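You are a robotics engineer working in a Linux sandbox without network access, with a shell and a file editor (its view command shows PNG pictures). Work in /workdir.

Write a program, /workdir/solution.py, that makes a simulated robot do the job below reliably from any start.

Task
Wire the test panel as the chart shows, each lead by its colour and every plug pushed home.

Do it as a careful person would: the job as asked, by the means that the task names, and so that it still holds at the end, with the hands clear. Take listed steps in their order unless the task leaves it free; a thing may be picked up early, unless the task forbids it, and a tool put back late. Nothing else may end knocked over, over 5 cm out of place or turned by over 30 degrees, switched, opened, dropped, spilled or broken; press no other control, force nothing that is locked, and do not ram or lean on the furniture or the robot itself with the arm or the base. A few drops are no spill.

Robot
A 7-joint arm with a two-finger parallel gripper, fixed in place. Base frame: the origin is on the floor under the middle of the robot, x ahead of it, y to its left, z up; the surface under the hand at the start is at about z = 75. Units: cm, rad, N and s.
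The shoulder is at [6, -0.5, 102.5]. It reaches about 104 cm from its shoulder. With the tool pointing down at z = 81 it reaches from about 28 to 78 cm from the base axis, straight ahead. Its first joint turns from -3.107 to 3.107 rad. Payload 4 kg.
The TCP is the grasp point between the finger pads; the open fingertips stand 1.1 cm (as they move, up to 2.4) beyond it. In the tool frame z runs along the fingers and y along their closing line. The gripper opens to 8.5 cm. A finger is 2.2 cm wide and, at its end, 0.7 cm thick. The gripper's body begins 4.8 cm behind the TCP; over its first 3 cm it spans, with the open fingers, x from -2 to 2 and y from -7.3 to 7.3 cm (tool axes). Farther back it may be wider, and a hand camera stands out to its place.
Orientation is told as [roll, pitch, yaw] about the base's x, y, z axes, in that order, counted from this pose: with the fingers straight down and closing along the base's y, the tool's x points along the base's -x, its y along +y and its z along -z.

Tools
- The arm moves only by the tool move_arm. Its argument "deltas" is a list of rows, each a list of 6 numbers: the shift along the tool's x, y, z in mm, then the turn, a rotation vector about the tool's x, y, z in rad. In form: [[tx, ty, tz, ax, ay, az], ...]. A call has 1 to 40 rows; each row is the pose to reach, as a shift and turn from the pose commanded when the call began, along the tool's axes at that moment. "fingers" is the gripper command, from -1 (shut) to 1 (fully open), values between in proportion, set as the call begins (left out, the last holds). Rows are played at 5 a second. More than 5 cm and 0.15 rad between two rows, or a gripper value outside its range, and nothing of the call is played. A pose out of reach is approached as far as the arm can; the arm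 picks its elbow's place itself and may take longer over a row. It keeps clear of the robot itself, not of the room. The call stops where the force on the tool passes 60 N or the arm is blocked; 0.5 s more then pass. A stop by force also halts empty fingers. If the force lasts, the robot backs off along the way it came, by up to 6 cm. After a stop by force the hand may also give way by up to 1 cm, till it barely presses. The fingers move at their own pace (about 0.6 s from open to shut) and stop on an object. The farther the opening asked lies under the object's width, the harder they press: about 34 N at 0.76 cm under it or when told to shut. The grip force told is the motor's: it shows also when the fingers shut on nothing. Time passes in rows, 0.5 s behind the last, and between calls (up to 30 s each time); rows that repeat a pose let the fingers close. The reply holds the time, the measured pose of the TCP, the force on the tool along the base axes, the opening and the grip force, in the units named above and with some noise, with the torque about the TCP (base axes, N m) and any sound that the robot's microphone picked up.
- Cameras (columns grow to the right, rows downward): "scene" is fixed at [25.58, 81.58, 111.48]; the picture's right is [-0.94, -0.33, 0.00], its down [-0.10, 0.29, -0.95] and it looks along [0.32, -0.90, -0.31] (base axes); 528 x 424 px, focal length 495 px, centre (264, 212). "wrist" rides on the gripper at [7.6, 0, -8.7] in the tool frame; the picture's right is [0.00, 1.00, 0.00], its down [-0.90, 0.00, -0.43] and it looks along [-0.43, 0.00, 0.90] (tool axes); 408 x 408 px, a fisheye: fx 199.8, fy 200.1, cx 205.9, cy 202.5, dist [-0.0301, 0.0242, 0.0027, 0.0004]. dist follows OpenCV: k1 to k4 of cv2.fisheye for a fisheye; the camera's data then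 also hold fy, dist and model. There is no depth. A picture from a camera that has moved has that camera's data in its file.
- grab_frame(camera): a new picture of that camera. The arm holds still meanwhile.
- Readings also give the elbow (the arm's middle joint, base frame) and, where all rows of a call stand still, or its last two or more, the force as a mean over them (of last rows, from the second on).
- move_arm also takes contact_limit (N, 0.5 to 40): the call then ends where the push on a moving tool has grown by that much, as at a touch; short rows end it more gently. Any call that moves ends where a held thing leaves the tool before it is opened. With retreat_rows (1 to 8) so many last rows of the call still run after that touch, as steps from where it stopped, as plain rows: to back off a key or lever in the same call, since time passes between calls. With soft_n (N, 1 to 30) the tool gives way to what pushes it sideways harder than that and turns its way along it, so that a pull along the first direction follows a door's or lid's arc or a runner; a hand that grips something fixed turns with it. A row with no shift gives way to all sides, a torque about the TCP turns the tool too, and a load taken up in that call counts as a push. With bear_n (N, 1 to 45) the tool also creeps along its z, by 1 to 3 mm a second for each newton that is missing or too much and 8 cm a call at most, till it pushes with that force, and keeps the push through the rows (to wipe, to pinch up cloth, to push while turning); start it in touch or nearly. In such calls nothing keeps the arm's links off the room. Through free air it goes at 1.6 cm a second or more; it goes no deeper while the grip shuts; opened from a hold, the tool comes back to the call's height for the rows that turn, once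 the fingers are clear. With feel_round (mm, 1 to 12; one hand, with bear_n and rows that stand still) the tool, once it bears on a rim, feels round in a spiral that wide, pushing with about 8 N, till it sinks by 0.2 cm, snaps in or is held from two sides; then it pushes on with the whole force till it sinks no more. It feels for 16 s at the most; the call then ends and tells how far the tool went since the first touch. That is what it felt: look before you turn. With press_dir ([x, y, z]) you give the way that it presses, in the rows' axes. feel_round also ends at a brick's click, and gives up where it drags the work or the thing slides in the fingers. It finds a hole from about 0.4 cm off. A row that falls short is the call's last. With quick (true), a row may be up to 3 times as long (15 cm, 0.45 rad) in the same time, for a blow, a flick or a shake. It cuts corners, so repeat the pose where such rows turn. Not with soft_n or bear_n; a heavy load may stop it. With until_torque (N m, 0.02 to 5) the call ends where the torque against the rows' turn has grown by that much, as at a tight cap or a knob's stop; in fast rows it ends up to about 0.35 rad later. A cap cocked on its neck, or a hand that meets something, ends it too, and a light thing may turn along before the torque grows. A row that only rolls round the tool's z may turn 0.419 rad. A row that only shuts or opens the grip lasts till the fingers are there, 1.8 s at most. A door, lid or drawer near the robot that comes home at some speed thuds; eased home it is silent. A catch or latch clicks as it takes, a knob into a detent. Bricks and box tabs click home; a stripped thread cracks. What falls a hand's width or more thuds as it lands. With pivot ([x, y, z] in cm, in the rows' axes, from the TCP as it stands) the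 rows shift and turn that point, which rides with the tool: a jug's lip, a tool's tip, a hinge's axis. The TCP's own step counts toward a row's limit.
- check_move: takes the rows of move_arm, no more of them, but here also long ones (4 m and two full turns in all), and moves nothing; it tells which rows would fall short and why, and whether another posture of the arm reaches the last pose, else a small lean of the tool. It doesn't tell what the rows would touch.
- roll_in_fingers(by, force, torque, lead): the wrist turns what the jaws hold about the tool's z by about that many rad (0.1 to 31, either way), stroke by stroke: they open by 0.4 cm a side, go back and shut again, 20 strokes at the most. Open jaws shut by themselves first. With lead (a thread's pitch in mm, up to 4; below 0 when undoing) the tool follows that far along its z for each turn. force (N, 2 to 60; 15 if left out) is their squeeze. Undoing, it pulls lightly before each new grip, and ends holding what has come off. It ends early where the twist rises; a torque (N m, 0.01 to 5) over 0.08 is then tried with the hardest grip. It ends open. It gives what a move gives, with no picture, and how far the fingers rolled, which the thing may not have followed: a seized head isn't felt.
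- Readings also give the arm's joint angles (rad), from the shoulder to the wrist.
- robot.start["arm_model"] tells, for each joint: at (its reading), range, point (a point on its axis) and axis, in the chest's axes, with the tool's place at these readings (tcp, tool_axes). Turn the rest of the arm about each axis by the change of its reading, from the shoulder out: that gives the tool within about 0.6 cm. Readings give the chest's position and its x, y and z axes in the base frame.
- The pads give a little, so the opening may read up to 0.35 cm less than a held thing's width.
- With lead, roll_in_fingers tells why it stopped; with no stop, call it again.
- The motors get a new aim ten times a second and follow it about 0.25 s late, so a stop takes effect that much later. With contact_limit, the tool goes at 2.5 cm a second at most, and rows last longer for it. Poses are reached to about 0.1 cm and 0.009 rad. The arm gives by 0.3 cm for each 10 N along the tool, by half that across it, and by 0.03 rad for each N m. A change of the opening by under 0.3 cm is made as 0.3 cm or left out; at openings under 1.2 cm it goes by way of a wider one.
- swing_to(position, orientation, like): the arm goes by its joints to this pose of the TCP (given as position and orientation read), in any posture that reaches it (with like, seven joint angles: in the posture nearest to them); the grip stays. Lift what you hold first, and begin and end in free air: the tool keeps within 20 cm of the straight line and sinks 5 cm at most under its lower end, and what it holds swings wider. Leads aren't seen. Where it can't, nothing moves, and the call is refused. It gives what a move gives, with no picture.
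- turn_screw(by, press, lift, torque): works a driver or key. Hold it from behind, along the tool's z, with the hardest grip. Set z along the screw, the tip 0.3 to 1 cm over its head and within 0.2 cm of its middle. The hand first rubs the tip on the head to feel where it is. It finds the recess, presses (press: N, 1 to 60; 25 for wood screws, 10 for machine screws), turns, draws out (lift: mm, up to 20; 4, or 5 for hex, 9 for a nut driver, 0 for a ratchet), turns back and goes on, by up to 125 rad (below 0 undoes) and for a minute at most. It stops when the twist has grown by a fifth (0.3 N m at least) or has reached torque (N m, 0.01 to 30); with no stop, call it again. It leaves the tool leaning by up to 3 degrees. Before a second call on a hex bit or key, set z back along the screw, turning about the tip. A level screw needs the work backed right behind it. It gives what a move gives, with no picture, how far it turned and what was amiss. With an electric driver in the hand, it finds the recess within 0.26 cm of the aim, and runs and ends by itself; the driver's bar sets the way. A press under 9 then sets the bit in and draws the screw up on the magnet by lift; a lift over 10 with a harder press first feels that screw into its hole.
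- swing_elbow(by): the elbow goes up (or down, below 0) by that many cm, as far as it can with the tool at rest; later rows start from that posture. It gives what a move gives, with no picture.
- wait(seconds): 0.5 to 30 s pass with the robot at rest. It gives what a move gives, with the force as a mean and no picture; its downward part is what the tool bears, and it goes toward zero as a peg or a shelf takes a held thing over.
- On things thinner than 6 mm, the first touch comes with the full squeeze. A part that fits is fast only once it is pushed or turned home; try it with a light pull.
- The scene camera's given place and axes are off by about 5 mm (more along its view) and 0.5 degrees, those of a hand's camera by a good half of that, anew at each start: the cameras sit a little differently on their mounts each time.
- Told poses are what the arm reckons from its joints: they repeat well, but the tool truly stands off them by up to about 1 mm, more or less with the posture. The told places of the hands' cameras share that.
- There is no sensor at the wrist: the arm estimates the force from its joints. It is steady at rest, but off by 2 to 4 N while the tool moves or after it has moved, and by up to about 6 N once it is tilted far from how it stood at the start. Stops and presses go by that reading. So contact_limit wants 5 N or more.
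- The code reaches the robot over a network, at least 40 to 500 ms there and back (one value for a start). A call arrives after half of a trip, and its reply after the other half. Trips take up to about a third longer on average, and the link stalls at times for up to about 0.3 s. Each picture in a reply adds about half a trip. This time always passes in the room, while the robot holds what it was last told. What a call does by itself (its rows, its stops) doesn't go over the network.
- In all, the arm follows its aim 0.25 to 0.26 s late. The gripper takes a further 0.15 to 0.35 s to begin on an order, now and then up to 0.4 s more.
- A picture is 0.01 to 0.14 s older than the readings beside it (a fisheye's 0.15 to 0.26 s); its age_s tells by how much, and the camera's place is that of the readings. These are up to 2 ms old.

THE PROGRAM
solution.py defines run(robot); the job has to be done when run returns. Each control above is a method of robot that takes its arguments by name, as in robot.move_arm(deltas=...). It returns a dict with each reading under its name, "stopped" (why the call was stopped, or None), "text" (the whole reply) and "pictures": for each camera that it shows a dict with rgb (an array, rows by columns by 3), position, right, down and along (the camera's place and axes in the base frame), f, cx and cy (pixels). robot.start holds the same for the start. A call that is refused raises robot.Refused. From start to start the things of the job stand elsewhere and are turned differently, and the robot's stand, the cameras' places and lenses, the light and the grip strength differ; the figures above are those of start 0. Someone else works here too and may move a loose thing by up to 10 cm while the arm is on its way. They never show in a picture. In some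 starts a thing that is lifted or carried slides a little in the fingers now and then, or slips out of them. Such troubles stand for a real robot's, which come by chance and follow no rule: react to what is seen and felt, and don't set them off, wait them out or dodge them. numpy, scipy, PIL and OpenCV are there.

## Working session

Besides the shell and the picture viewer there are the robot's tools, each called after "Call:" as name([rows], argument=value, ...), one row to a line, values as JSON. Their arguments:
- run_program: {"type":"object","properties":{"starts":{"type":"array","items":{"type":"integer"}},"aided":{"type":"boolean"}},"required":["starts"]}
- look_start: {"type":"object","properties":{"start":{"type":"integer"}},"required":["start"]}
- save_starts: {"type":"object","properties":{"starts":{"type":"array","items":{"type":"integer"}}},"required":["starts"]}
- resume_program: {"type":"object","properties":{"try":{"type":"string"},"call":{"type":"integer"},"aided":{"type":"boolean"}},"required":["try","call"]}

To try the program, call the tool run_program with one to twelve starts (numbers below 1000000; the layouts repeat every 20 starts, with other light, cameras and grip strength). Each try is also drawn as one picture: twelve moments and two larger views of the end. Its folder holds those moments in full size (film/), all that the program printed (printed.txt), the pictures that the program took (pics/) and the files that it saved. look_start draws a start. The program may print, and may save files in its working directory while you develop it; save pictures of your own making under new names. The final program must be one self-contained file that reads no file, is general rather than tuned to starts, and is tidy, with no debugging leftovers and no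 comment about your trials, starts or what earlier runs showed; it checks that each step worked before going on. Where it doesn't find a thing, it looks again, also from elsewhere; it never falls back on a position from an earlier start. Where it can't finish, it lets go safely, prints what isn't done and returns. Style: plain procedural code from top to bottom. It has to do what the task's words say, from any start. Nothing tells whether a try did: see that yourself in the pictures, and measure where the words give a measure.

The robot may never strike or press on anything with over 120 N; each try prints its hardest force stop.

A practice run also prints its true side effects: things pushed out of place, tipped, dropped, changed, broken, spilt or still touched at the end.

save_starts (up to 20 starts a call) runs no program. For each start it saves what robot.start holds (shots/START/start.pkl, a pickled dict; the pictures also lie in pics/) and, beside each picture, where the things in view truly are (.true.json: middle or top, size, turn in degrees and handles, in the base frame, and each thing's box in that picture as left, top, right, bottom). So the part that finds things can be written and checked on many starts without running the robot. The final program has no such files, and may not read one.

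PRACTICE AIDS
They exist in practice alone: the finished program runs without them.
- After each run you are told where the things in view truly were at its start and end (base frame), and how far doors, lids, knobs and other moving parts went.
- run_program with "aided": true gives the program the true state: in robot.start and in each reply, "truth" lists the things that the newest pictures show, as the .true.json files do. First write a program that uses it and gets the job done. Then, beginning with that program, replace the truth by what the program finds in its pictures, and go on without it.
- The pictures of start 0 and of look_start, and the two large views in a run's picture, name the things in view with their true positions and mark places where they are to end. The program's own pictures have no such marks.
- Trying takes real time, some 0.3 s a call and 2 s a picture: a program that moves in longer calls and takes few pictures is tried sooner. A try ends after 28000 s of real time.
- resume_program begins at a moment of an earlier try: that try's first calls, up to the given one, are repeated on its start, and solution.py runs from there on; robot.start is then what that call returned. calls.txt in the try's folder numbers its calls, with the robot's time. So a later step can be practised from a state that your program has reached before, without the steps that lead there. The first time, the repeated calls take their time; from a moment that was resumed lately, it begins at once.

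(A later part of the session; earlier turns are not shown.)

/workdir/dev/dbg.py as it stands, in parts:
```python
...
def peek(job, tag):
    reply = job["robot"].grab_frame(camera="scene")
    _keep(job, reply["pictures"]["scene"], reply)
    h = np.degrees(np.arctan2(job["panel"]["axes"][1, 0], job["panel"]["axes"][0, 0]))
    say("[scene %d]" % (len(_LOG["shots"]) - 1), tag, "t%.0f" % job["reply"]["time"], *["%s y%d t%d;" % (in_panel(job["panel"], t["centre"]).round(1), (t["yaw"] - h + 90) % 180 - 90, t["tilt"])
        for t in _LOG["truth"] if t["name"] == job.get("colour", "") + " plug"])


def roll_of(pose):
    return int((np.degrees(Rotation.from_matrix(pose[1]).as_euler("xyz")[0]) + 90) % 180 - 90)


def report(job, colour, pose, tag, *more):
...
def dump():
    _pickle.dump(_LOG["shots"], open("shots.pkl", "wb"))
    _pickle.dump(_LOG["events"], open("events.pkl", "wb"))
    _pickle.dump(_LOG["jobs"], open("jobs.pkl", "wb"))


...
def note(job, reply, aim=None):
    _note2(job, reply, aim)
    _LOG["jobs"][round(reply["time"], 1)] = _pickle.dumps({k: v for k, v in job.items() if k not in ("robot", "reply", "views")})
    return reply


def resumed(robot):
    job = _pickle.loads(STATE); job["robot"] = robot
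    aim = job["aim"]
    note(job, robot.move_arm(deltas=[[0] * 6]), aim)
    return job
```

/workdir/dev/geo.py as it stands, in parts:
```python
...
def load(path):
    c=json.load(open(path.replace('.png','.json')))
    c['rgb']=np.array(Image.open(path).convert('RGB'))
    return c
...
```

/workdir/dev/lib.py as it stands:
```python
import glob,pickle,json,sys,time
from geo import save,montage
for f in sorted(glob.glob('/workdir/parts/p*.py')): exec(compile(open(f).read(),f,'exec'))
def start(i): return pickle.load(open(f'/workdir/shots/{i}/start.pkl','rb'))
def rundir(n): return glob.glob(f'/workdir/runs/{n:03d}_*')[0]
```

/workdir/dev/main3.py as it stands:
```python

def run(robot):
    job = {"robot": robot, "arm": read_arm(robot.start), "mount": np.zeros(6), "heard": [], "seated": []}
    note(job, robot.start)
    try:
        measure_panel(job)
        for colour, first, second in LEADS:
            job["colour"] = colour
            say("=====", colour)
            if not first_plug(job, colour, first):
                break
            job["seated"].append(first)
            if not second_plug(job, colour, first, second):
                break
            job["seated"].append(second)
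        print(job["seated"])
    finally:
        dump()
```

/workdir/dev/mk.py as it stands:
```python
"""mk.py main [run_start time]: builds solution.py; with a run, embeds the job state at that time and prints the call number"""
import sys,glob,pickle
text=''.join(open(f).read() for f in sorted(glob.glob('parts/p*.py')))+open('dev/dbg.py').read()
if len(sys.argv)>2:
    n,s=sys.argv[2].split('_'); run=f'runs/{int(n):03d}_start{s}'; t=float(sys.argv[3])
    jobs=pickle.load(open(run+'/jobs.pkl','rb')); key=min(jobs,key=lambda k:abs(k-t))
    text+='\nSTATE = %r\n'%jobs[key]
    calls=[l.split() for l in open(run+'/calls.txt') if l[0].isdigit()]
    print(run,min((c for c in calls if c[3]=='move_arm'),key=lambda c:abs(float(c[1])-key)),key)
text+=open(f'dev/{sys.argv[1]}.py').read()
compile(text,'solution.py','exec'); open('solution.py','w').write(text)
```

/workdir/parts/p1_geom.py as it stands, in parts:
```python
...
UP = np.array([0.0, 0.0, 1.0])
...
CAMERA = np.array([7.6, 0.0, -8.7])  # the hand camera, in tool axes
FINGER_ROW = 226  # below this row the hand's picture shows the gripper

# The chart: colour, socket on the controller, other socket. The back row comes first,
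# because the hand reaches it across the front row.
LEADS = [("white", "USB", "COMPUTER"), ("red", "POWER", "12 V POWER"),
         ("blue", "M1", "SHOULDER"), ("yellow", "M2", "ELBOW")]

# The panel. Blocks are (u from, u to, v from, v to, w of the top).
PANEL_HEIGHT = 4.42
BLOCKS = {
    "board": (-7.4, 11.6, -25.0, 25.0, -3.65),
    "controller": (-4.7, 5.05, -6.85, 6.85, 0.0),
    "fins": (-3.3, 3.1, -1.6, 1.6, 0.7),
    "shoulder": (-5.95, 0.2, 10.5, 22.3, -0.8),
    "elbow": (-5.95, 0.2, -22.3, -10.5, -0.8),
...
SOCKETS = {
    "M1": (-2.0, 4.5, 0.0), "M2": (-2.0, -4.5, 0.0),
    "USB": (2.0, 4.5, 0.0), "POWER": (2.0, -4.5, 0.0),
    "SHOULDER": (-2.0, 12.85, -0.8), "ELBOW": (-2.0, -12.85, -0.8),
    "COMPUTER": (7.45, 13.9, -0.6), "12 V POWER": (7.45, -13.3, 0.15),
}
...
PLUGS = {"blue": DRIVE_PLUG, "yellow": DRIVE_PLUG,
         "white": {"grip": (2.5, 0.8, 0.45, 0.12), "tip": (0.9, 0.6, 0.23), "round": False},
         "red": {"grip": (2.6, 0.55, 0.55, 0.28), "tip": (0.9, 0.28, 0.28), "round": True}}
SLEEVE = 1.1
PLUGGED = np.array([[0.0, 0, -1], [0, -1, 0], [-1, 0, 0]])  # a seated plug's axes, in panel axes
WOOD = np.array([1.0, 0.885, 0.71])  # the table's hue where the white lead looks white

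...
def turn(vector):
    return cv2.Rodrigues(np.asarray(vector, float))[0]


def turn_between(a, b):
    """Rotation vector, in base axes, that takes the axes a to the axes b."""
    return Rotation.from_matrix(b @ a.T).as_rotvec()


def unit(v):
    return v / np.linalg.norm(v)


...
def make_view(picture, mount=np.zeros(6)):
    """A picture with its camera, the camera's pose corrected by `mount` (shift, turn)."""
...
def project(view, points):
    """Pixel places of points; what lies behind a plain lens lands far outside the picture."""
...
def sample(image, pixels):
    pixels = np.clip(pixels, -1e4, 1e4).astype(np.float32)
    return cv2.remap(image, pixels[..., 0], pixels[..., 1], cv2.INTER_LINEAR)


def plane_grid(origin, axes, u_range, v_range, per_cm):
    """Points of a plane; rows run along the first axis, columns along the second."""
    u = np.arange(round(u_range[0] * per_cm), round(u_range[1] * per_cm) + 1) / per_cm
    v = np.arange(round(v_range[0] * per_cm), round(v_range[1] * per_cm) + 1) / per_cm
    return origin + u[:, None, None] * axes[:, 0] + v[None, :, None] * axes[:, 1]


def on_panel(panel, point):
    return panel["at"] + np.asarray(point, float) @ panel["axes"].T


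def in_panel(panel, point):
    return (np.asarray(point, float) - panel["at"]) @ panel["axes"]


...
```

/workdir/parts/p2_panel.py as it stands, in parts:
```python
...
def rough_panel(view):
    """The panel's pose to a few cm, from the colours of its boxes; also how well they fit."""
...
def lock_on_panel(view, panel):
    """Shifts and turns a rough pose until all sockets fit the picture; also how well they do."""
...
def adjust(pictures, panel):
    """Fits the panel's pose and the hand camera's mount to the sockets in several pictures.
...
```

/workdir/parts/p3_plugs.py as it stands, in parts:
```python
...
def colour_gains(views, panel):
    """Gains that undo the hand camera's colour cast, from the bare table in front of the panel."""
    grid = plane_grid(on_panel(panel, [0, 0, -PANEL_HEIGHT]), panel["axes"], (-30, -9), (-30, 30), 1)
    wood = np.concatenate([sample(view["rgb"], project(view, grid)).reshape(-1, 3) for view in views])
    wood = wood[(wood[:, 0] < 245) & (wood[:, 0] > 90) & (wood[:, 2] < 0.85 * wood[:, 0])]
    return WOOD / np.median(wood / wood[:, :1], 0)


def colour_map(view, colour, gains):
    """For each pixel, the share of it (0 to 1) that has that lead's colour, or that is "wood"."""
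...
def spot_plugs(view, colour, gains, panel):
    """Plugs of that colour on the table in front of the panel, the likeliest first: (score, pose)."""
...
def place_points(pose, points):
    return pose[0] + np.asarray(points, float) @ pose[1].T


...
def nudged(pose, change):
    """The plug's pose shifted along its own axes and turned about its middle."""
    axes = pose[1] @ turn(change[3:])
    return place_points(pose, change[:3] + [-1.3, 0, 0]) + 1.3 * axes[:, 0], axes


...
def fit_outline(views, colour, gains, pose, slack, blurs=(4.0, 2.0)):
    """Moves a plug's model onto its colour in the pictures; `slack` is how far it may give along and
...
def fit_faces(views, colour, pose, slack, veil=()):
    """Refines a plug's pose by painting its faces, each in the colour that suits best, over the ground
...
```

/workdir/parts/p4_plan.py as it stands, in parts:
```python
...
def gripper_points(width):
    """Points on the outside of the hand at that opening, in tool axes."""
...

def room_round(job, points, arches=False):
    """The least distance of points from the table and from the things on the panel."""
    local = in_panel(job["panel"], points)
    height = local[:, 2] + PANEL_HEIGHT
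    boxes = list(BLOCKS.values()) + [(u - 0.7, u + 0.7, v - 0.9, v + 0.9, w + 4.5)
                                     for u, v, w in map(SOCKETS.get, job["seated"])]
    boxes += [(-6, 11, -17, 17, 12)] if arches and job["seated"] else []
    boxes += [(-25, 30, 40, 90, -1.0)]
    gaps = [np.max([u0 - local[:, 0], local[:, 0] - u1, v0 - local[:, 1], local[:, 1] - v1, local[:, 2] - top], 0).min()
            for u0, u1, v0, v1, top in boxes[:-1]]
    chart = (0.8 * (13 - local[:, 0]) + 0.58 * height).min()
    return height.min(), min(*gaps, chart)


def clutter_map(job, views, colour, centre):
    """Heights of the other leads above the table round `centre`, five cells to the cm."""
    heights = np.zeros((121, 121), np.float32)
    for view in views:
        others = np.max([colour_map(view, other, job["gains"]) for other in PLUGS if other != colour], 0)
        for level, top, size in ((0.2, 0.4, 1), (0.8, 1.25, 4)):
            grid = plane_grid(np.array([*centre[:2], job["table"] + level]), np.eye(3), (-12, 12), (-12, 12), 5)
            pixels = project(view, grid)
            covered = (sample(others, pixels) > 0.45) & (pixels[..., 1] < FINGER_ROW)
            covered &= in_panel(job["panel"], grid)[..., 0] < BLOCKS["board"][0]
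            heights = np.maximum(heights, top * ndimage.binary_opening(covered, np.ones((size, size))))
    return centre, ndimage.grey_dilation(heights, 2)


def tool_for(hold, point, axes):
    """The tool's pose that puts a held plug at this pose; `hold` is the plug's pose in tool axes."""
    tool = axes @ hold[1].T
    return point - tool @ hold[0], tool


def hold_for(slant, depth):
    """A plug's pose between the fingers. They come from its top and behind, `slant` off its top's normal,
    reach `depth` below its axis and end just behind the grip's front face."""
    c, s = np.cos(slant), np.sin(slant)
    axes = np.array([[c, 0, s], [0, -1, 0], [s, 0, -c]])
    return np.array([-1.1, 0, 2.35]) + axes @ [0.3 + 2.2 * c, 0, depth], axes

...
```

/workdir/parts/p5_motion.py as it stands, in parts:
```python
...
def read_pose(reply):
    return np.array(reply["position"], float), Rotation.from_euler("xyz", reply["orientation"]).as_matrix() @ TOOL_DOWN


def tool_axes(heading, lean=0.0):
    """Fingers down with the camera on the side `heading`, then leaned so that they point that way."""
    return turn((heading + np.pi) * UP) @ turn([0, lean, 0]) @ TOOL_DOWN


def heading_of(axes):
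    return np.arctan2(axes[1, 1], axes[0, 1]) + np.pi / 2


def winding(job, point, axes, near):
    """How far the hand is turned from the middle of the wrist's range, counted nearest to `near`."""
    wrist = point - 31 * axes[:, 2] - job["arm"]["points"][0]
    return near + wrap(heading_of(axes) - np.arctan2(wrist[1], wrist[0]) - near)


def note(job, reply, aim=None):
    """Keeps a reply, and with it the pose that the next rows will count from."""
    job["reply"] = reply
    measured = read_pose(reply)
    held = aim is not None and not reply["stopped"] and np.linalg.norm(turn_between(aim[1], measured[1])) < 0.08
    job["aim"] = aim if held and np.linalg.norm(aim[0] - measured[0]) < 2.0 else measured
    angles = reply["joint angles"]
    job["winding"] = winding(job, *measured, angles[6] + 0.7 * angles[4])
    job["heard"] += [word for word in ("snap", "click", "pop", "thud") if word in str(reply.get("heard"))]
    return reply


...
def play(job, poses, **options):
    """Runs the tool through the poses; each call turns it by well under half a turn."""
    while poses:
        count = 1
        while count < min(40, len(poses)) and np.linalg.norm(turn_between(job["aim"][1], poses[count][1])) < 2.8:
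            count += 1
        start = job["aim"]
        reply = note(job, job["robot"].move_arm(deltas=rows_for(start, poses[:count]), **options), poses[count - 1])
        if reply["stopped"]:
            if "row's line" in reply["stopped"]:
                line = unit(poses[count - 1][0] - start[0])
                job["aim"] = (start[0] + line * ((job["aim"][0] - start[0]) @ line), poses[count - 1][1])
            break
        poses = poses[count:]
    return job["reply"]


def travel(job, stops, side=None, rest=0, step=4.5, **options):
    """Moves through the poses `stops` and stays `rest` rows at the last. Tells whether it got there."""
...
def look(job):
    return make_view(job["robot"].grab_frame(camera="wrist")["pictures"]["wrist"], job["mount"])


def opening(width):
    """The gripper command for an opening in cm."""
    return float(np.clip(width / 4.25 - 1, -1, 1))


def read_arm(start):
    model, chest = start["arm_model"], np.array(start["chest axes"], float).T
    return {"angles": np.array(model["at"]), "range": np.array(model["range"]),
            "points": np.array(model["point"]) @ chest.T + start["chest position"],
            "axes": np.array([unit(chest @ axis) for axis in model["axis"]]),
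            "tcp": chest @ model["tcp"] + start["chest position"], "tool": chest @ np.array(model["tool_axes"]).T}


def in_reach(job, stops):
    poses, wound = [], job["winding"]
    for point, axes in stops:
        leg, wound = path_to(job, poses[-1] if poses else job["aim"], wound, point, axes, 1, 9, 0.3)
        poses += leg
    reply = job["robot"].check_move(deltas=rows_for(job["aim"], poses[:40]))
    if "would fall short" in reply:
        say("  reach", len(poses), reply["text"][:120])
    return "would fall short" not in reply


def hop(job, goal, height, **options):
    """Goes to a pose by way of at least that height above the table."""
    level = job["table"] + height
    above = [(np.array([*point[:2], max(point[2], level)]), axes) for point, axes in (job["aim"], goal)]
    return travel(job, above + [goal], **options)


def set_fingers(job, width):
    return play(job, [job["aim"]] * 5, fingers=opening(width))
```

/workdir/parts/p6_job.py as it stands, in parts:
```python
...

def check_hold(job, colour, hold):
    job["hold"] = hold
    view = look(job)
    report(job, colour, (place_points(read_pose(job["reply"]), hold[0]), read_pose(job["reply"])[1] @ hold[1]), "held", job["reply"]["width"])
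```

```bash
cd /workdir; python3 - <<'E'
s=open('parts/p1_geom.py').read()
s=s.replace('''# The chart: colour, socket on the controller, other socket. The back row comes first,
# because the hand reaches it across the front row.
LEADS = [("white", "USB", "COMPUTER"), ("red", "POWER", "12 V POWER"),
         ("blue", "M1", "SHOULDER"), ("yellow", "M2", "ELBOW")]
''','''# The chart's four links, each with the socket first that leaves room for the loose end on
# its left. The back row comes first, because the hand reaches it across the front row.
LINKS = [("USB", "COMPUTER"), ("POWER", "12 V POWER"), ("M1", "SHOULDER"), ("ELBOW", "M2")]
''')
s=s.replace('''FINGER_ROW = 226''','''WRIST = 31.0  # from the TCP back to the wrist
FINGER_ROW = 226''')
s=s.replace('''PLUGGED = np.array([[0.0, 0, -1], [0, -1, 0], [-1, 0, 0]])  # a seated plug's axes, in panel axes\n''','')
open('parts/p1_geom.py','w').write(s)

s=open('parts/p4_plan.py').read()
a=s.index('def room_round')
s=s[:a]+'''def room_round(job, points, arches=False):
    """The least distance of points from the table, and from the things on the panel and behind it."""
    local = in_panel(job["panel"], points)
    height = local[:, 2] + PANEL_HEIGHT
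    boxes = list(BLOCKS.values())
    for u, v, w in map(SOCKETS.get, job["seated"]):
        boxes += [(u - 0.6, u + 0.6, v - 0.8, v + 0.8, w + 2.6), (u - 0.4, u + 0.4, v - 0.4, v + 0.4, w + 4.2)]
    boxes += [(-6, 11, -17, 17, 12)] if arches and job["seated"] else []
    u0, u1, v0, v1, top = np.array(boxes).T[..., None]
    u, v, w = local.T
    return height.min(), min(np.max([u0 - u, u - u1, v0 - v, v - v1, w - top], 0).min(),
                             (0.8 * (13 - u) + 0.58 * height).min())


def stretch(job, tool):
    """The distance from the shoulder to the wrist at that pose of the tool."""
    return np.linalg.norm(tool[0] - WRIST * tool[1][:, 2] - job["shoulder"])


def clutter_map(job, views, colour, centre):
    """Heights of the other loose leads above the table round `centre`, five cells to the cm."""
    heights = np.zeros((121, 121), np.float32)
    loose = [other for other, link in job["leads"].items() if other != colour and not set(link) <= job["seated"]]
    for view, other in product(views, loose):
        for level, top, size in ((0.2, 0.4, 1), (0.8, 1.25, 4)):
            grid = plane_grid(np.array([*centre[:2], job["table"] + level]), np.eye(3), (-12, 12), (-12, 12), 5)
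            pixels = project(view, grid)
            covered = (sample(colour_map(view, other, job["gains"]), pixels) > 0.45) & (pixels[..., 1] < FINGER_ROW)
            covered &= in_panel(job["panel"], grid)[..., 0] < BLOCKS["board"][0]
            heights = np.maximum(heights, top * ndimage.binary_opening(covered, np.ones((size, size))))
    return centre, ndimage.grey_dilation(heights, 2)


def tool_for(hold, point, axes):
    """The tool's pose that puts a held plug at this pose; `hold` is the plug's pose in tool axes."""
    tool = axes @ hold[1].T
    return point - tool @ hold[0], tool


def hold_for(slant, depth, back=0.3):
    """A plug's pose between the fingers. They come from its top and behind, `slant` off its top's normal,
    reach `depth` below its axis and end `back` behind the grip's front face."""
    c, s = np.cos(slant), np.sin(slant)
    axes = np.array([[c, 0, s], [0, -1, 0], [s, 0, -c]])
    return np.array([-1.1, 0, 2.35]) + axes @ [back + 2.2 * c, 0, depth], axes


def plan_grip(job, colour, pose, clutter, slants, edgewise=False):
    """The best ways to take a plug at one of these slants, by its narrow sides or, `edgewise`, by any two.

    The fingers may come a little askew, as they straighten the plug when they shut.
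    """
    _, wide, thick, _ = PLUGS[colour]["grip"]
    centre, heights = clutter
    ways, plans = [], []
    for quarter, roll, yaw, slant, sink, play in product(
            range(0, 4, 1 if edgewise or PLUGS[colour]["round"] else 2), (0, -0.12, 0.12, -0.25, 0.25),
            (0, -0.2, 0.2, -0.4, 0.4), slants, (0.6, 0.25, -0.08, -0.4), (0.65, 0.4)):
        plug = nudged(nudged(pose, np.array([0, 0, 0, quarter * np.pi / 2 + roll, 0, 0])), np.array([0, 0, 0, 0, 0, yaw]))
        cost = 10 * abs(roll) + 5 * abs(yaw) + 0.07 * (slants[0] - slant) + 1.5 * (0.65 - play)
        cost += np.interp(sink, [-0.4, -0.08, 0.6], [2.0, 0.4, 0]) + (1 - plug[1][2, 2])
        if plug[1][2, 2] > 0.45:
            ways.append((cost, plug, quarter % 2, slant, sink, play + 1.5 * abs(yaw), 0.3 + 0.5 * abs(yaw)))
    for cost, plug, odd, slant, sink, play, back in sorted(ways, key=lambda way: way[0]):
        if len(plans) >= 10 and cost > plans[9]["cost"]:
            break
        across, down = (thick, wide) if odd else (wide, thick)
        hold = hold_for(np.radians(slant), down + sink, back)
        tool, away = tool_for(hold, *plug), plug[1][:, 2]
        points = place_points(tool, gripper_points(2 * (across + play)))
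        if stretch(job, tool) > 72.3 or points[:, 2].min() < job["table"] + 0.03:
            continue
        points = np.concatenate([points + lift * away for lift in (0, 1.5, 3)])
        floor, room = room_round(job, points)
        if room < 0.35:
            continue
        cells = np.clip(np.round((points[:, :2] - centre[:2]) * 5).astype(int) + 60, 0, 120)
        cost += 12 * max(0, (heights[cells[:, 0], cells[:, 1]] - points[:, 2] + job["table"]).max())
        cost += 2 * max(0, 1 - room) + 2 * max(0, 0.5 - floor) * (sink > 0) + 0.4 * max(0, stretch(job, tool) - 70)
        plans.append({"cost": cost, "tool": tool, "away": away, "opening": 2 * (across + play), "width": 2 * across,
                      "hold": (hold[0], hold[1] @ turn([odd * np.pi / 2, 0, 0])), "plug": plug[0]})
        plans.sort(key=lambda plan: plan["cost"])
    return plans[:10]


def plan_rest(job, colour, hold, anchor):
    """The tool's pose that lays the held plug flat on a free spot, and the way that the plug then points.

    `anchor` is the socket that holds the lead's other plug, if any.
    """
    if anchor:
        spots = [(u, SOCKETS[anchor][1] + v, heading) for u, v, heading in
                 ((-16, 8, 2.5), (-18, 6, 2.7), (-14.5, 10, 2.4), (-17, 3, 2.8), (-14, 7, 2.5))]
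    else:
        spots = [(u, v * side, side * np.pi / 2) for u in (-16, -20, -24, -28) for v in (6, 14, 22) for side in (1, -1)]
    options = []
    for u, v, heading in spots:
        point = on_panel(job["panel"], [u, v, 0.8 - PANEL_HEIGHT])
        level = job["panel"]["axes"] @ turn(heading * UP)
        crowd = clutter_map(job, job["overview"], colour, point - 1.5 * level[:, 0])[1][42:79, 42:79].mean()
        for face, roll, pitch in product((0, np.pi), (0, -0.55, 0.55), (0.1, 0.45)):
            at, axes = tool_for(hold, point, level @ turn([0, pitch, 0]) @ turn([face + roll, 0, 0]))
            points = place_points((at, axes), gripper_points(3.0))
            lift = max(0.9 * pitch, job["table"] + 0.3 - points[:, 2].min())
            tool = (at + lift * UP, axes)
            if axes[2, 2] < -0.4 and room_round(job, points + lift * UP)[1] > 0.6 and 38 < stretch(job, tool) < 71:
                cost = 30 * crowd + lift + abs(roll) + pitch + 0.3 * np.linalg.norm(turn_between(job["aim"][1], axes))
                options.append((cost + 0.4 * job["rng"].random(), tool, level[:, 0]))
    return min(options, key=lambda option: option[0])[1:] if options else (None, None)


def view_pose(job, target, offset, heading):
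    """A safe pose of the tool that shows `target` from `offset` beside it, turned near `heading`."""
    best = (np.inf, None)
    for height, swing, lean in product((14, 17, 20, 24), np.arange(-4, 4) * np.pi / 4, (0, -0.3, 0.3)):
        camera = target + offset * height / 14 + height * UP
        ahead = (target - camera) @ [np.cos(heading + swing), np.sin(heading + swing), 0]
        axes = tool_axes(heading + swing, np.arctan2(ahead, height) + 0.17 + lean)
        tool = (camera - axes @ CAMERA, axes)
        cost = 0.4 * height + abs(swing) + 2 * abs(lean) + 3 * (1 + axes[2, 2])
        if cost < best[0] and 29 < stretch(job, tool) < 68 and abs(winding(job, *tool, 0.0)) < 2.3:
            if min(room_round(job, place_points(tool, gripper_points(3.0)), True)) > 3:
                best = (cost, tool)
    return best[1]
'''
open('parts/p4_plan.py','w').write(s)

s=open('parts/p5_motion.py').read()
s=s.replace('wrist = point - 31 * axes[:, 2] - job["arm"]["points"][0]','wrist = point - WRIST * axes[:, 2] - job["shoulder"]')
s=s.replace('''np.linalg.norm(turn_between(aim[1], measured[1])) < 0.08
    job["aim"] = aim if held and np.linalg.norm(aim[0] - measured[0]) < 2.0 else measured''','''np.linalg.norm(turn_between(aim[1], measured[1])) < 0.02
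    job["aim"] = aim if held and np.linalg.norm(aim[0] - measured[0]) < 0.15 else measured''')
s=s.replace('''    job["heard"] += [word for word in ("snap", "click", "pop", "thud") if word in str(reply.get("heard"))]
''','''    job["heard"] |= {word for word in ("snap", "pop") if word in str(reply.get("heard"))}
''')
s=s.replace('''            if "row's line" in reply["stopped"]:
                line = unit(poses[count - 1][0] - start[0])
                job["aim"] = (start[0] + line * ((job["aim"][0] - start[0]) @ line), poses[count - 1][1])
''','')
a=s.index('def read_arm'); b=s.index('def in_reach')
s=s[:a]+'''def shoulder_place(start):
    return np.array(start["arm_model"]["point"][1]) @ np.array(start["chest axes"], float) + start["chest position"]


'''+s[b:]
open('parts/p5_motion.py','w').write(s)

open('parts/p6_job.py','w').write('''

# ---------------------------------------------------------------- looking

def panel_pose(job, point, swing=0.0, lean=0.0):
    """A pose of the tool given in panel axes."""
    axes = job["panel"]["axes"]
    return on_panel(job["panel"], point), tool_axes(np.arctan2(axes[1, 0], axes[0, 0]) + swing, lean)


def measure_panel(job, scene):
    """Finds the panel, then fits its pose and the hand camera's mount to pictures from all round."""
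    job["panel"], score = rough_panel(make_view(scene))
    if score < 0.15:
        return None
    side = np.sign(job["winding"])
    travel(job, [panel_pose(job, [-6, 0, 21], np.pi, -0.3)], side, rest=2)
    views = [look(job)]
    job["panel"], match = lock_on_panel(views[0], job["panel"])
    if match < 0.6:
        return None
    for point, swing, lean in [([0, 0, 9], np.pi, -0.6), ([0, -8 * side, 11], side * np.pi / 2, 0), ([-8, 0, 10], 0, 0),
                               ([-3, 0, 7], 0, 0.55), ([0, 8 * side, 11], -side * np.pi / 2, 0)]:
        travel(job, [panel_pose(job, point, swing, lean)], side, rest=2)
        views.append(look(job))
    job["panel"], job["mount"], count, error = adjust([view["raw"] for view in views], job["panel"])
    job["table"] = job["panel"]["at"][2] - PANEL_HEIGHT
    job["gains"] = colour_gains(views, job["panel"])
    say("panel", job["panel"]["at"], score, match, count, error, job["gains"])
    return views[4] if count >= 16 and error < 0.5 else None


def read_chart(job, view):
    """The sockets for each colour. White and red fit one link each; the chart's bars tell the other two."""
    foot = on_panel(job["panel"], [13, 0, -PANEL_HEIGHT])
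    sheet = job["panel"]["axes"] @ turn([0, -0.94, 0])
    left, right = (project(view, plane_grid(foot, sheet, (3, 16), span, 3)) for span in ((2, 18), (-18, -2)))
    bars = colour_map(view, "blue", job["gains"]) - colour_map(view, "yellow", job["gains"])
    balance = sample(bars, left).sum() - sample(bars, right).sum()
    say("chart", float(balance))
    return dict(zip(("white", "red", "blue", "yellow") if balance > 0 else ("white", "red", "yellow", "blue"), LINKS))


def survey(job, colour, anchor, attempt):
    """Looks down on the table, from other places at each attempt. Lists the lead's loose plugs: (pose, picture)."""
    u, v = [(-25, 0), (-22, 7), (-27, -7)][attempt % 3]
    found, job["overview"] = [], []
    for side in [SOCKETS[anchor][1] + 6] if anchor else [18, -18]:
        hop(job, panel_pose(job, [u, v + side, 16]), 18, rest=2, fingers=opening(3.0))
        view = look(job)
        job["overview"].append(view)
        for score, pose in spot_plugs(view, colour, job["gains"], job["panel"]):
            if anchor and (pose[0] - on_panel(job["panel"], SOCKETS[anchor])) @ pose[1][:, 0] < 0:
                pose = nudged(pose, np.array([0, 0, 0, 0, 0, np.pi]))
            if not anchor or np.linalg.norm(pose[0] - on_panel(job["panel"], SOCKETS[anchor])) < 27:
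                found.append((score - 0.004 * np.linalg.norm(pose[0] - view["at"]), pose, view))
    plugs = []
    for score, pose, view in sorted(found, key=lambda item: -item[0]):
        if score > 0.22 and all(np.linalg.norm(pose[0] - other[0]) > 5 for other, _ in plugs):
            plugs.append((pose, view))
            say("  spotted", colour, round(score, 2), in_panel(job["panel"], pose[0]))
    return plugs[:2 + attempt // 2]


def locate(job, colour, pose, first_view):
    """Looks closely from two sides at a spotted plug. Returns its pose and the pictures, or None."""
    middle, across = place_points(pose, [-1.3, 0, 0]), pose[1][:, 1]
    heading = np.arctan2(pose[1][1, 0], pose[1][0, 0])
    goals = [view_pose(job, middle, offset, heading) for offset in (9 * across, -9 * across)]
    views = []
    for goal in sorted(filter(None, goals), key=lambda goal: np.linalg.norm(goal[0] - job["aim"][0])):
        hop(job, goal, 16 if job["seated"] else 8, rest=2)
        views.append(look(job))
    views += [first_view] * (len(views) < 2)
    ray = (first_view["at"] - middle) / (first_view["at"] - middle)[2]
    slack = [1, 1, 1, 0.01, 0.5, 0.5]
    guesses = [nudged((pose[0] + ray * height, pose[1]), np.array([0, 0, 0, 0, pitch, 0]))
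               for height, pitch in ((0, 0), (0.7, 0.3), (1.4, 0.6), (2.2, 0.9))]
    pose, _ = max((fit_outline(views, colour, job["gains"], guess, slack, (4.0,)) for guess in guesses), key=lambda fit: fit[1])
    fits = []
    for roll in (0, 0.8) if PLUGS[colour]["round"] else (0, 0.8, 1.57, -0.8):
        rolled, match = fit_outline(views, colour, job["gains"], (pose[0], pose[1] @ turn([roll, 0, 0])), slack, (3.0, 2.0))
        fits.append((*fit_faces(views, colour, rolled, [0.5, 0.5, 0.5, 0.7, 0.3, 0.3]), match))
    pose, cost, _ = min(fits, key=lambda fit: fit[1])
    report(job, colour, pose, "faces", [(round(c, 1), roll_of(p), round(m, 2)) for p, c, m in fits])
    if max(fit[2] for fit in fits) < 0.72 or not np.isfinite(cost):
        return None
    thick = PLUGS[colour]["grip"][2]
    if abs(pose[1][2, 0]) < 0.09 and place_points(pose, [-1.3, 0, 0])[2] - job["table"] < thick + 0.15:
        if abs(pose[1][2, 1]) < 0.25 or PLUGS[colour]["round"]:
            pose = (np.array([*pose[0][:2], job["table"] + thick]), turn(np.arctan2(pose[1][1, 0], pose[1][0, 0]) * UP))
    return pose, views


def plugs_in_place(job):
    """The sockets in which pictures from two sides show a plug of the right colour."""
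    shares = dict.fromkeys(SOCKETS, 0.0)
    for v in (9, -9):
        hop(job, panel_pose(job, [-17, v, 12], 0, 0.5), 18, rest=2, fingers=opening(3.0))
        view = look(job)
        for colour, link in job["leads"].items():
            for socket in link:
                face = on_panel(job["panel"], SOCKETS[socket]) + plane_grid(
                    0, job["panel"]["axes"][:, [2, 1]], (0.8, 2.4), (-0.4, 0.4), 5)
                shares[socket] = max(shares[socket], sample(colour_map(view, colour, job["gains"]), project(view, face)).mean())
    say("shares", {k: round(float(x), 2) for k, x in shares.items()})
    return {socket for socket, share in shares.items() if share > 0.25}


# ---------------------------------------------------------------- taking and laying down

def take(job, colour, pose, plans):
    """Grips a plug by the first of the plans that is in reach. Returns its pose in tool axes, or None."""
    for plan in plans:
        (point, axes), away = plan["tool"], plan["away"]
        if in_reach(job, [(point + 3 * away + 4 * UP, axes), (point, axes)]):
            break
    else:
        return None
    say("  plan", plan["cost"], "open", plan["opening"], "slant %.0f" % np.degrees(np.arccos(plan["hold"][1][0, 0])), "up", away[2], "stretch", stretch(job, plan["tool"]))
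    if not hop(job, (point + 3 * away, axes), 14 if job["seated"] else 10, side=1, rest=3, fingers=opening(plan["opening"])):
        return None
    seen, match = fit_outline([look(job)], colour, job["gains"], pose, [1, 1, 0.01, 0.01, 0.01, 0.3], (3.0, 2.0))
    say("  confirm", round(match, 2), (seen[0] - pose[0]) @ pose[1])
    if match < 0.6 or np.linalg.norm(seen[0] - pose[0]) > 0.5:
        return None
    travel(job, [(point + away, axes)], 1, step=1.0)
    travel(job, [(point, axes)], 1, rest=2, step=0.25, contact_limit=8)
    job["width"] = set_fingers(job, 0)["width"]
    tool = read_pose(job["reply"])
    hold = ((plan["plug"] - tool[0]) @ tool[1] * [1, 0, 1], plan["hold"][1])
    say("  gripped", job["width"], "short", (tool[0] - point) @ pose[1])
    if abs(job["width"] - plan["width"] + 0.03) > 0.18 or (tool[0] - point) @ away > 0.35:
        set_fingers(job, plan["opening"])
        travel(job, [(point + 5 * away, axes)], 1)
        return None
    travel(job, [(point + 2 * away + 3 * UP, axes)], 1, step=1.5)
    check_hold(job, colour, hold)
    return hold


def holding(job):
    return abs(job["reply"]["width"] - job["width"]) < 0.2


def let_go(job):
    """Opens the fingers a little and draws them back along the tool."""
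    set_fingers(job, job["width"] + 1.2)
    point, axes = job["aim"]
    travel(job, [(point - 7 * axes[:, 2], axes), (point - 12 * axes[:, 2] + 4 * UP, axes)], 1, step=2.5)


def lay_down(job, colour, hold, anchor):
    """Lays the held plug on a free spot; a lead with both ends loose is drawn out straight behind it."""
    point, axes = job["aim"]
    tool, forward = plan_rest(job, colour, hold, anchor) if job["reply"]["width"] > 0.15 else (None, None)
    say("  lay down", tool and in_panel(job["panel"], tool[0]), job["reply"]["width"])
    travel(job, [(point + 4 * UP, axes)], 1)
    if tool:
        if anchor:
            travel(job, [(np.array([*tool[0][:2], point[2] + 4]), tool[1])], 1, step=3)
        else:
            hop(job, (tool[0] - 20 * forward + 22 * UP, tool[1]), 24, side=1, rest=4, step=3)
        travel(job, [(tool[0] + 2.5 * UP, tool[1])], 1, step=2)
        travel(job, [tool], 1, step=0.5, contact_limit=8)
    let_go(job)
    peek(job, "laid down")


def fetch(job, colour, socket, anchor, attempt):
    """Takes a loose plug so that it can go into the socket. Returns its pose in tool axes.

    Returns None where that fails; a plug that lies badly is then laid down better.
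    """
    slants = (50, 46, 42, 38) if SOCKETS[socket][0] > 0 else (50, 46, 42, 38, 34)
    options, awkward = [], None
    for rank, (pose, view) in enumerate(survey(job, colour, anchor, attempt)):
        plans = [] if anchor else plan_grip(job, colour, pose, clutter_map(job, [view], colour, pose[0]), slants)
        options.append((0.1 * rank + (plans[0]["cost"] if plans else 20), pose, view))
    for _, pose, view in sorted(options, key=lambda option: option[0]):
        found = locate(job, colour, pose, view)
        if found:
            pose, clutter = found[0], clutter_map(job, found[1], colour, found[0][0])
            plans = plan_grip(job, colour, pose, clutter, slants)
            say("  plans", [round(plan["cost"], 1) for plan in plans[:3]])
            if plans and plans[0]["cost"] < 5 and job["misses"] % 3 < 2:
                job["misses"] += 1
                return take(job, colour, pose, plans)
            awkward = awkward or (pose, clutter)
            if anchor:
                break
    job["misses"] = 0
    hold = awkward and take(job, colour, awkward[0], plan_grip(job, colour, *awkward, (25, 12, 0), not anchor))
    if hold:
        lay_down(job, colour, hold, anchor)
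    return None


# ---------------------------------------------------------------- plugging in

def plug_pose(job, hold, point, swing=180, pitch=88):
    """The tool's pose for a held plug at a point in panel axes, turned from pointing along u by
    `swing` and then pitched down, both in degrees."""
    axes = turn(np.radians(swing) * UP) @ turn([0, np.radians(pitch), 0])
    return tool_for(hold, on_panel(job["panel"], point), job["panel"]["axes"] @ axes)


def trail(job, hold, socket):
    """Lifts the whole lead and draws it to the socket, so that its far plug ends flat on the table."""
    u, v, _ = SOCKETS[socket]
    point, axes = job["aim"]
    start = in_panel(job["panel"], point)
    if start[0] > BLOCKS["board"][0] and abs(start[1]) < 20:
        lift = [plug_pose(job, hold, [-8, start[1] + 2, 13], 180, 70), plug_pose(job, hold, [-20, v + 8, 22], 180, 50)]
    else:
        lift = [(point + 8 * UP, tool_axes(heading_of(axes))), plug_pose(job, hold, [-20, v + 12, 21], 90, 50)]
    travel(job, lift + [plug_pose(job, hold, [-28, v + 9, 22], 170, 20)], 1, rest=8, step=3)
    peek(job, "hang")
    ways = [([-24, v + 8, 16], 170, 25), ([-17, v + 4, 8], 170, 40), ([u - 6, v + 1, 5], 175, 75), ([u, v, 5], 180, 85)]
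    return holding(job) and travel(job, [plug_pose(job, hold, *way) for way in ways], 1, step=1.5)


def carry(job, hold, socket):
    """Brings the second plug from the table to above its socket."""
    u, v, _ = SOCKETS[socket]
    point, _ = job["aim"]
    ways = [([-11, (v + in_panel(job["panel"], point)[1]) / 2, 6], 170, 55), ([-7, v, 7], 180, 85), ([u, v, 5], 180, 88)]
    return holding(job) and travel(job, [plug_pose(job, hold, *way) for way in ways], 1, step=2.5)


def push_line(job):
    """The way to aim a push: the slanted arm yields to the back, so it leans to the front."""
    return job["panel"]["axes"] @ unit(np.array([-0.25, 0, -1]))


def press(job, force):
    """Takes the side load off a plug in its socket and pushes it down with that force."""
    point, axes = job["aim"]
    point = point + np.clip(np.array(job["reply"]["contact_force"]) * [0.04, 0.04, 0], -0.5, 0.5)
    travel(job, [(point, axes), (point + 3.0 * push_line(job), axes)], 1, step=0.25, contact_limit=force)


def push_home(job, colour, hold, socket):
    """Sets the plug on the socket, feels for the hole and pushes it in. Tells whether it clicked."""
    place, tip = np.array(SOCKETS[socket]), PLUGS[colour]["tip"][0]

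    def offset():
        return in_panel(job["panel"], place_points(read_pose(job["reply"]), hold[0])) - place

    job["heard"].discard("snap")
    drift = np.zeros(3)
    for spiral in (4, 7):
        for height in (1.5, 0.4):
            travel(job, [plug_pose(job, hold, place + drift + [0.15, 0, tip + height])], 1, rest=2, step=1.0)
            drift[:2] += 0.8 * ([0.15, 0] - offset()[:2]) * (height > 1)
        if not holding(job) or np.linalg.norm(offset()[:2]) > 0.6:
            return False
        check_hold(job, colour, hold)
        t0 = job["reply"]["time"]
        note(job, job["robot"].move_arm(deltas=[[0] * 6] * 3, bear_n=24, feel_round=spiral,
                                        press_dir=(push_line(job) @ job["aim"][1]).tolist(),
                                        pivot=place_points(hold, [tip, 0, 0]).tolist()))
        say("  push", socket, spiral, offset(), np.array(job["reply"]["contact_force"]) @ job["panel"]["axes"], job["heard"], job["reply"]["time"] - t0)
        if "snap" in job["heard"] or offset()[2] < tip - 0.15:
            press(job, 15 if "snap" in job["heard"] else 28)
            say("  press", offset(), np.array(job["reply"]["contact_force"]) @ job["panel"]["axes"], job["heard"])
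        if "snap" in job["heard"]:
            return True
    return False


def regrip(job, colour, socket):
    """Grips the plug that sits in the socket. Returns its pose in tool axes, or None."""
    _, wide, thick, _ = PLUGS[colour]["grip"]
    hold = hold_for(np.radians(50), thick + 0.1)
    point, axes = plug_pose(job, hold, SOCKETS[socket], 180, 90)
    hop(job, (point - 12 * axes[:, 2] + 2 * UP, axes), 18, side=1, fingers=opening(2 * wide + 1.2))
    travel(job, [(point - 4 * axes[:, 2], axes)], 1, rest=2, step=2)
    travel(job, [(point, axes)], 1, rest=2, step=0.5, contact_limit=10)
    job["width"] = set_fingers(job, 0)["width"]
    say("  regrip", socket, job["width"], read_pose(job["reply"])[0] - point)
    if abs(job["width"] - 2 * wide + 0.03) < 0.18 and np.linalg.norm(read_pose(job["reply"])[0] - point) < 0.4:
        return hold
    let_go(job)
    return None


def pull_out(job, colour, socket):
    """Unplugs a lead to lay it anew. Returns the plug's pose in tool axes, or None."""
    hold = regrip(job, colour, socket)
    job["seated"].discard(socket)
    if hold:
        heard = set(job["heard"])
        travel(job, [(job["aim"][0] - 1.5 * push_line(job), job["aim"][1]), (job["aim"][0] + 3.5 * UP, job["aim"][1])], 1, step=0.5)
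        job["heard"] = heard
    return hold


def wire_lead(job, colour):
    """Plugs in both ends of a lead, laying it anew where the second end is not to be had."""
    first, second = job["leads"][colour]
    job["misses"] = failures = 0
    job["colour"] = colour
    for attempt in range(10):
        inside = [socket for socket in (first, second) if socket in job["seated"]]
        if len(inside) == 2:
            return
        say("=====", colour, attempt, inside)
        anchor = first if inside == [first] and failures < 3 else None
        socket = second if anchor else first
        if inside and not anchor:
            hold, failures = pull_out(job, colour, inside[0]), 0
        else:
            hold = fetch(job, colour, socket, anchor, failures)
        failures += 1
        if not hold:
            continue
        if (carry if anchor else trail)(job, hold, socket) and push_home(job, colour, hold, socket):
            job["seated"].add(socket)
            job["misses"] = failures = 0
            let_go(job)
            peek(job, socket + " in")
        else:
            lay_down(job, colour, hold, anchor)


def wire_panel(job):
    robot = job["robot"]
    view = measure_panel(job, robot.start["pictures"]["scene"])
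    for _ in range(2):
        view = view or measure_panel(job, robot.grab_frame(camera="scene")["pictures"]["scene"])
    if not view:
        return
    job["leads"] = read_chart(job, view)
    for _ in range(1):
        for colour in job["leads"]:
            wire_lead(job, colour)
        job["seated"] &= plugs_in_place(job)
        if len(job["seated"]) == len(SOCKETS):
            return
''')
d=open('dev/dbg.py').read()
d+='''

def check_hold(job, colour, hold):
    job["hold"] = hold
    view = look(job)
    report(job, colour, (place_points(read_pose(job["reply"]), hold[0]), read_pose(job["reply"])[1] @ hold[1]), "held", job["reply"]["width"])
'''
d=d.replace('if k not in ("robot", "reply", "views")','if k not in ("robot", "reply", "overview")').replace('job["robot"] = robot\n','job["robot"] = robot; job["overview"] = []\n')
open('dev/dbg.py','w').write(d)
open('dev/main3.py','w').write('''

def run(robot):
    job = {"robot": robot, "shoulder": shoulder_place(robot.start), "mount": np.zeros(6), "heard": set(),
           "seated": set(), "rng": np.random.default_rng(0)}
    note(job, robot.start)
    try:
        wire_panel(job)
        print("missing", [socket for socket in SOCKETS if socket not in job["seated"]], job["heard"])
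    finally:
        dump()
''')
E
python3 dev/mk.py main3; cd dev; cat > t12.py <<'E'
from lib import *
import builtins
def say(*a): print(*a)
np.set_printoptions(precision=2,suppress=True,linewidth=200)
st=start(0); print(shoulder_place(st), shoulder_place(start(3)))
for s in (0,13,6):
    sh=pickle.load(open(f'../runs/016_start{s}/shots.pkl','rb')); c=sh[10]
    job={'panel':c['panel'],'gains':c['gains'],'table':c['panel']['at'][2]-PANEL_HEIGHT,'shoulder':shoulder_place(start(s)),'seated':set(),'rng':np.random.default_rng(0),'aim':c['pose']}
    job['leads']=read_chart(job,make_view(sh[4],c['mount'])); print(list(job['leads']))
    job['overview']=[make_view(sh[k],c['mount']) for k in (6,7)]
    for col,at,hd,pitch,seat in (('white',(-13.3,9.7),170,10,'USB'),('blue',(-13.3,9.7),172,0,'M1'),('yellow',(-13.3,-7.7),172,0,'ELBOW')):
      for shd in (job['shoulder'],on_panel(job['panel'],[-65.6,-17,23]),on_panel(job['panel'],[-60.5,-29,23])):
        j=dict(job,shoulder=shd,seated={seat})
        pose=(on_panel(job['panel'],[*at,PLUGS[col]['grip'][2]-PANEL_HEIGHT]),job['panel']['axes']@turn(np.radians(hd)*UP)@turn([0,np.radians(pitch),0]))
        t=time.time(); pl=plan_grip(j,col,pose,(pose[0],np.zeros((121,121))),(50,46,42,38,34)[:4+(col!='white')])
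        print(col,[(round(p['cost'],1),round(np.degrees(np.arccos(p['hold'][1][0,0]))),round(p['opening'],1),round(stretch(j,p['tool']),1)) for p in pl[:2]],round(time.time()-t,1))
    t=time.time(); print(plan_rest(job,'white',hold_for(0.4,0.4),None)[0][0],plan_rest(job,'white',hold_for(0.8,0.4),'USB')[0][0],time.time()-t)
    h=hold_for(0.2,0.7); r=plan_rest(job,'white',(h[0],h[1]@turn([np.pi/2,0,0])),None); print(r[0][0],r[0][1][:,2])
    break
E
python3 t12.py
```

```text
[  6.03  -0.54 102.48] [  5.48   0.13 102.48]Traceback (most recent call last):
  File "/workdir/dev/t12.py", line 9, in <module>
    job['leads']=read_chart(job,make_view(sh[4],c['mount'])); print(list(job['leads']))
                 ~~~~~~~~~~^^^^^^^^^^^^^^^^^^^^^^^^^^^^^^^^^
  File "/workdir/parts/p6_job.py", line 40, in read_chart
    say("chart", float(balance))
    ^^^
NameError: name 'say' is not defined
```

```bash
cd /workdir/dev; echo 'def say(*a): print(*a)' >> lib.py; python3 t12.py
```

```text
[  6.03  -0.54 102.48] [  5.48   0.13 102.48]
chart 152.8641815185547
['white', 'red', 'blue', 'yellow']
white [(np.float64(0.7), 46, 2.9, np.float64(68.8)), (np.float64(1.0), 42, 2.9, np.float64(67.1))] 0.1
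white [(np.float64(2.5), 38, 3.5, np.float64(70.7)), (np.float64(2.9), 42, 3.5, np.float64(72.2))] 0.2
white [(np.float64(2.4), 38, 3.5, np.float64(70.4)), (np.float64(2.6), 42, 3.5, np.float64(71.7))] 0.2
blue [(np.float64(1.9), 38, 2.8, np.float64(70.1)), (np.float64(1.9), 34, 2.8, np.float64(68.4))] 0.2
blue [(np.float64(6.9), 34, 4.0, np.float64(71.7)), (np.float64(7.4), 34, 3.5, np.float64(71.7))] 0.5
blue [(np.float64(6.5), 34, 4.0, np.float64(70.8)), (np.float64(7.0), 34, 3.5, np.float64(70.8))] 0.5
yellow [(np.float64(1.8), 38, 2.8, np.float64(68.8)), (np.float64(2.0), 34, 2.8, np.float64(67.0))] 0.2
yellow [(np.float64(2.9), 34, 2.8, np.float64(72.3)), (np.float64(3.3), 34, 2.3, np.float64(72.3))] 0.5
yellow [(np.float64(2.0), 34, 2.8, np.float64(69.4)), (np.float64(2.2), 38, 2.8, np.float64(71.1))] 0.3
[46.56 -5.27 78.34] [52.56 17.72 78.22] 1.5905380249023438
[ 44.12 -13.53  78.4 ] [-0.84 -0.15 -0.53]
```

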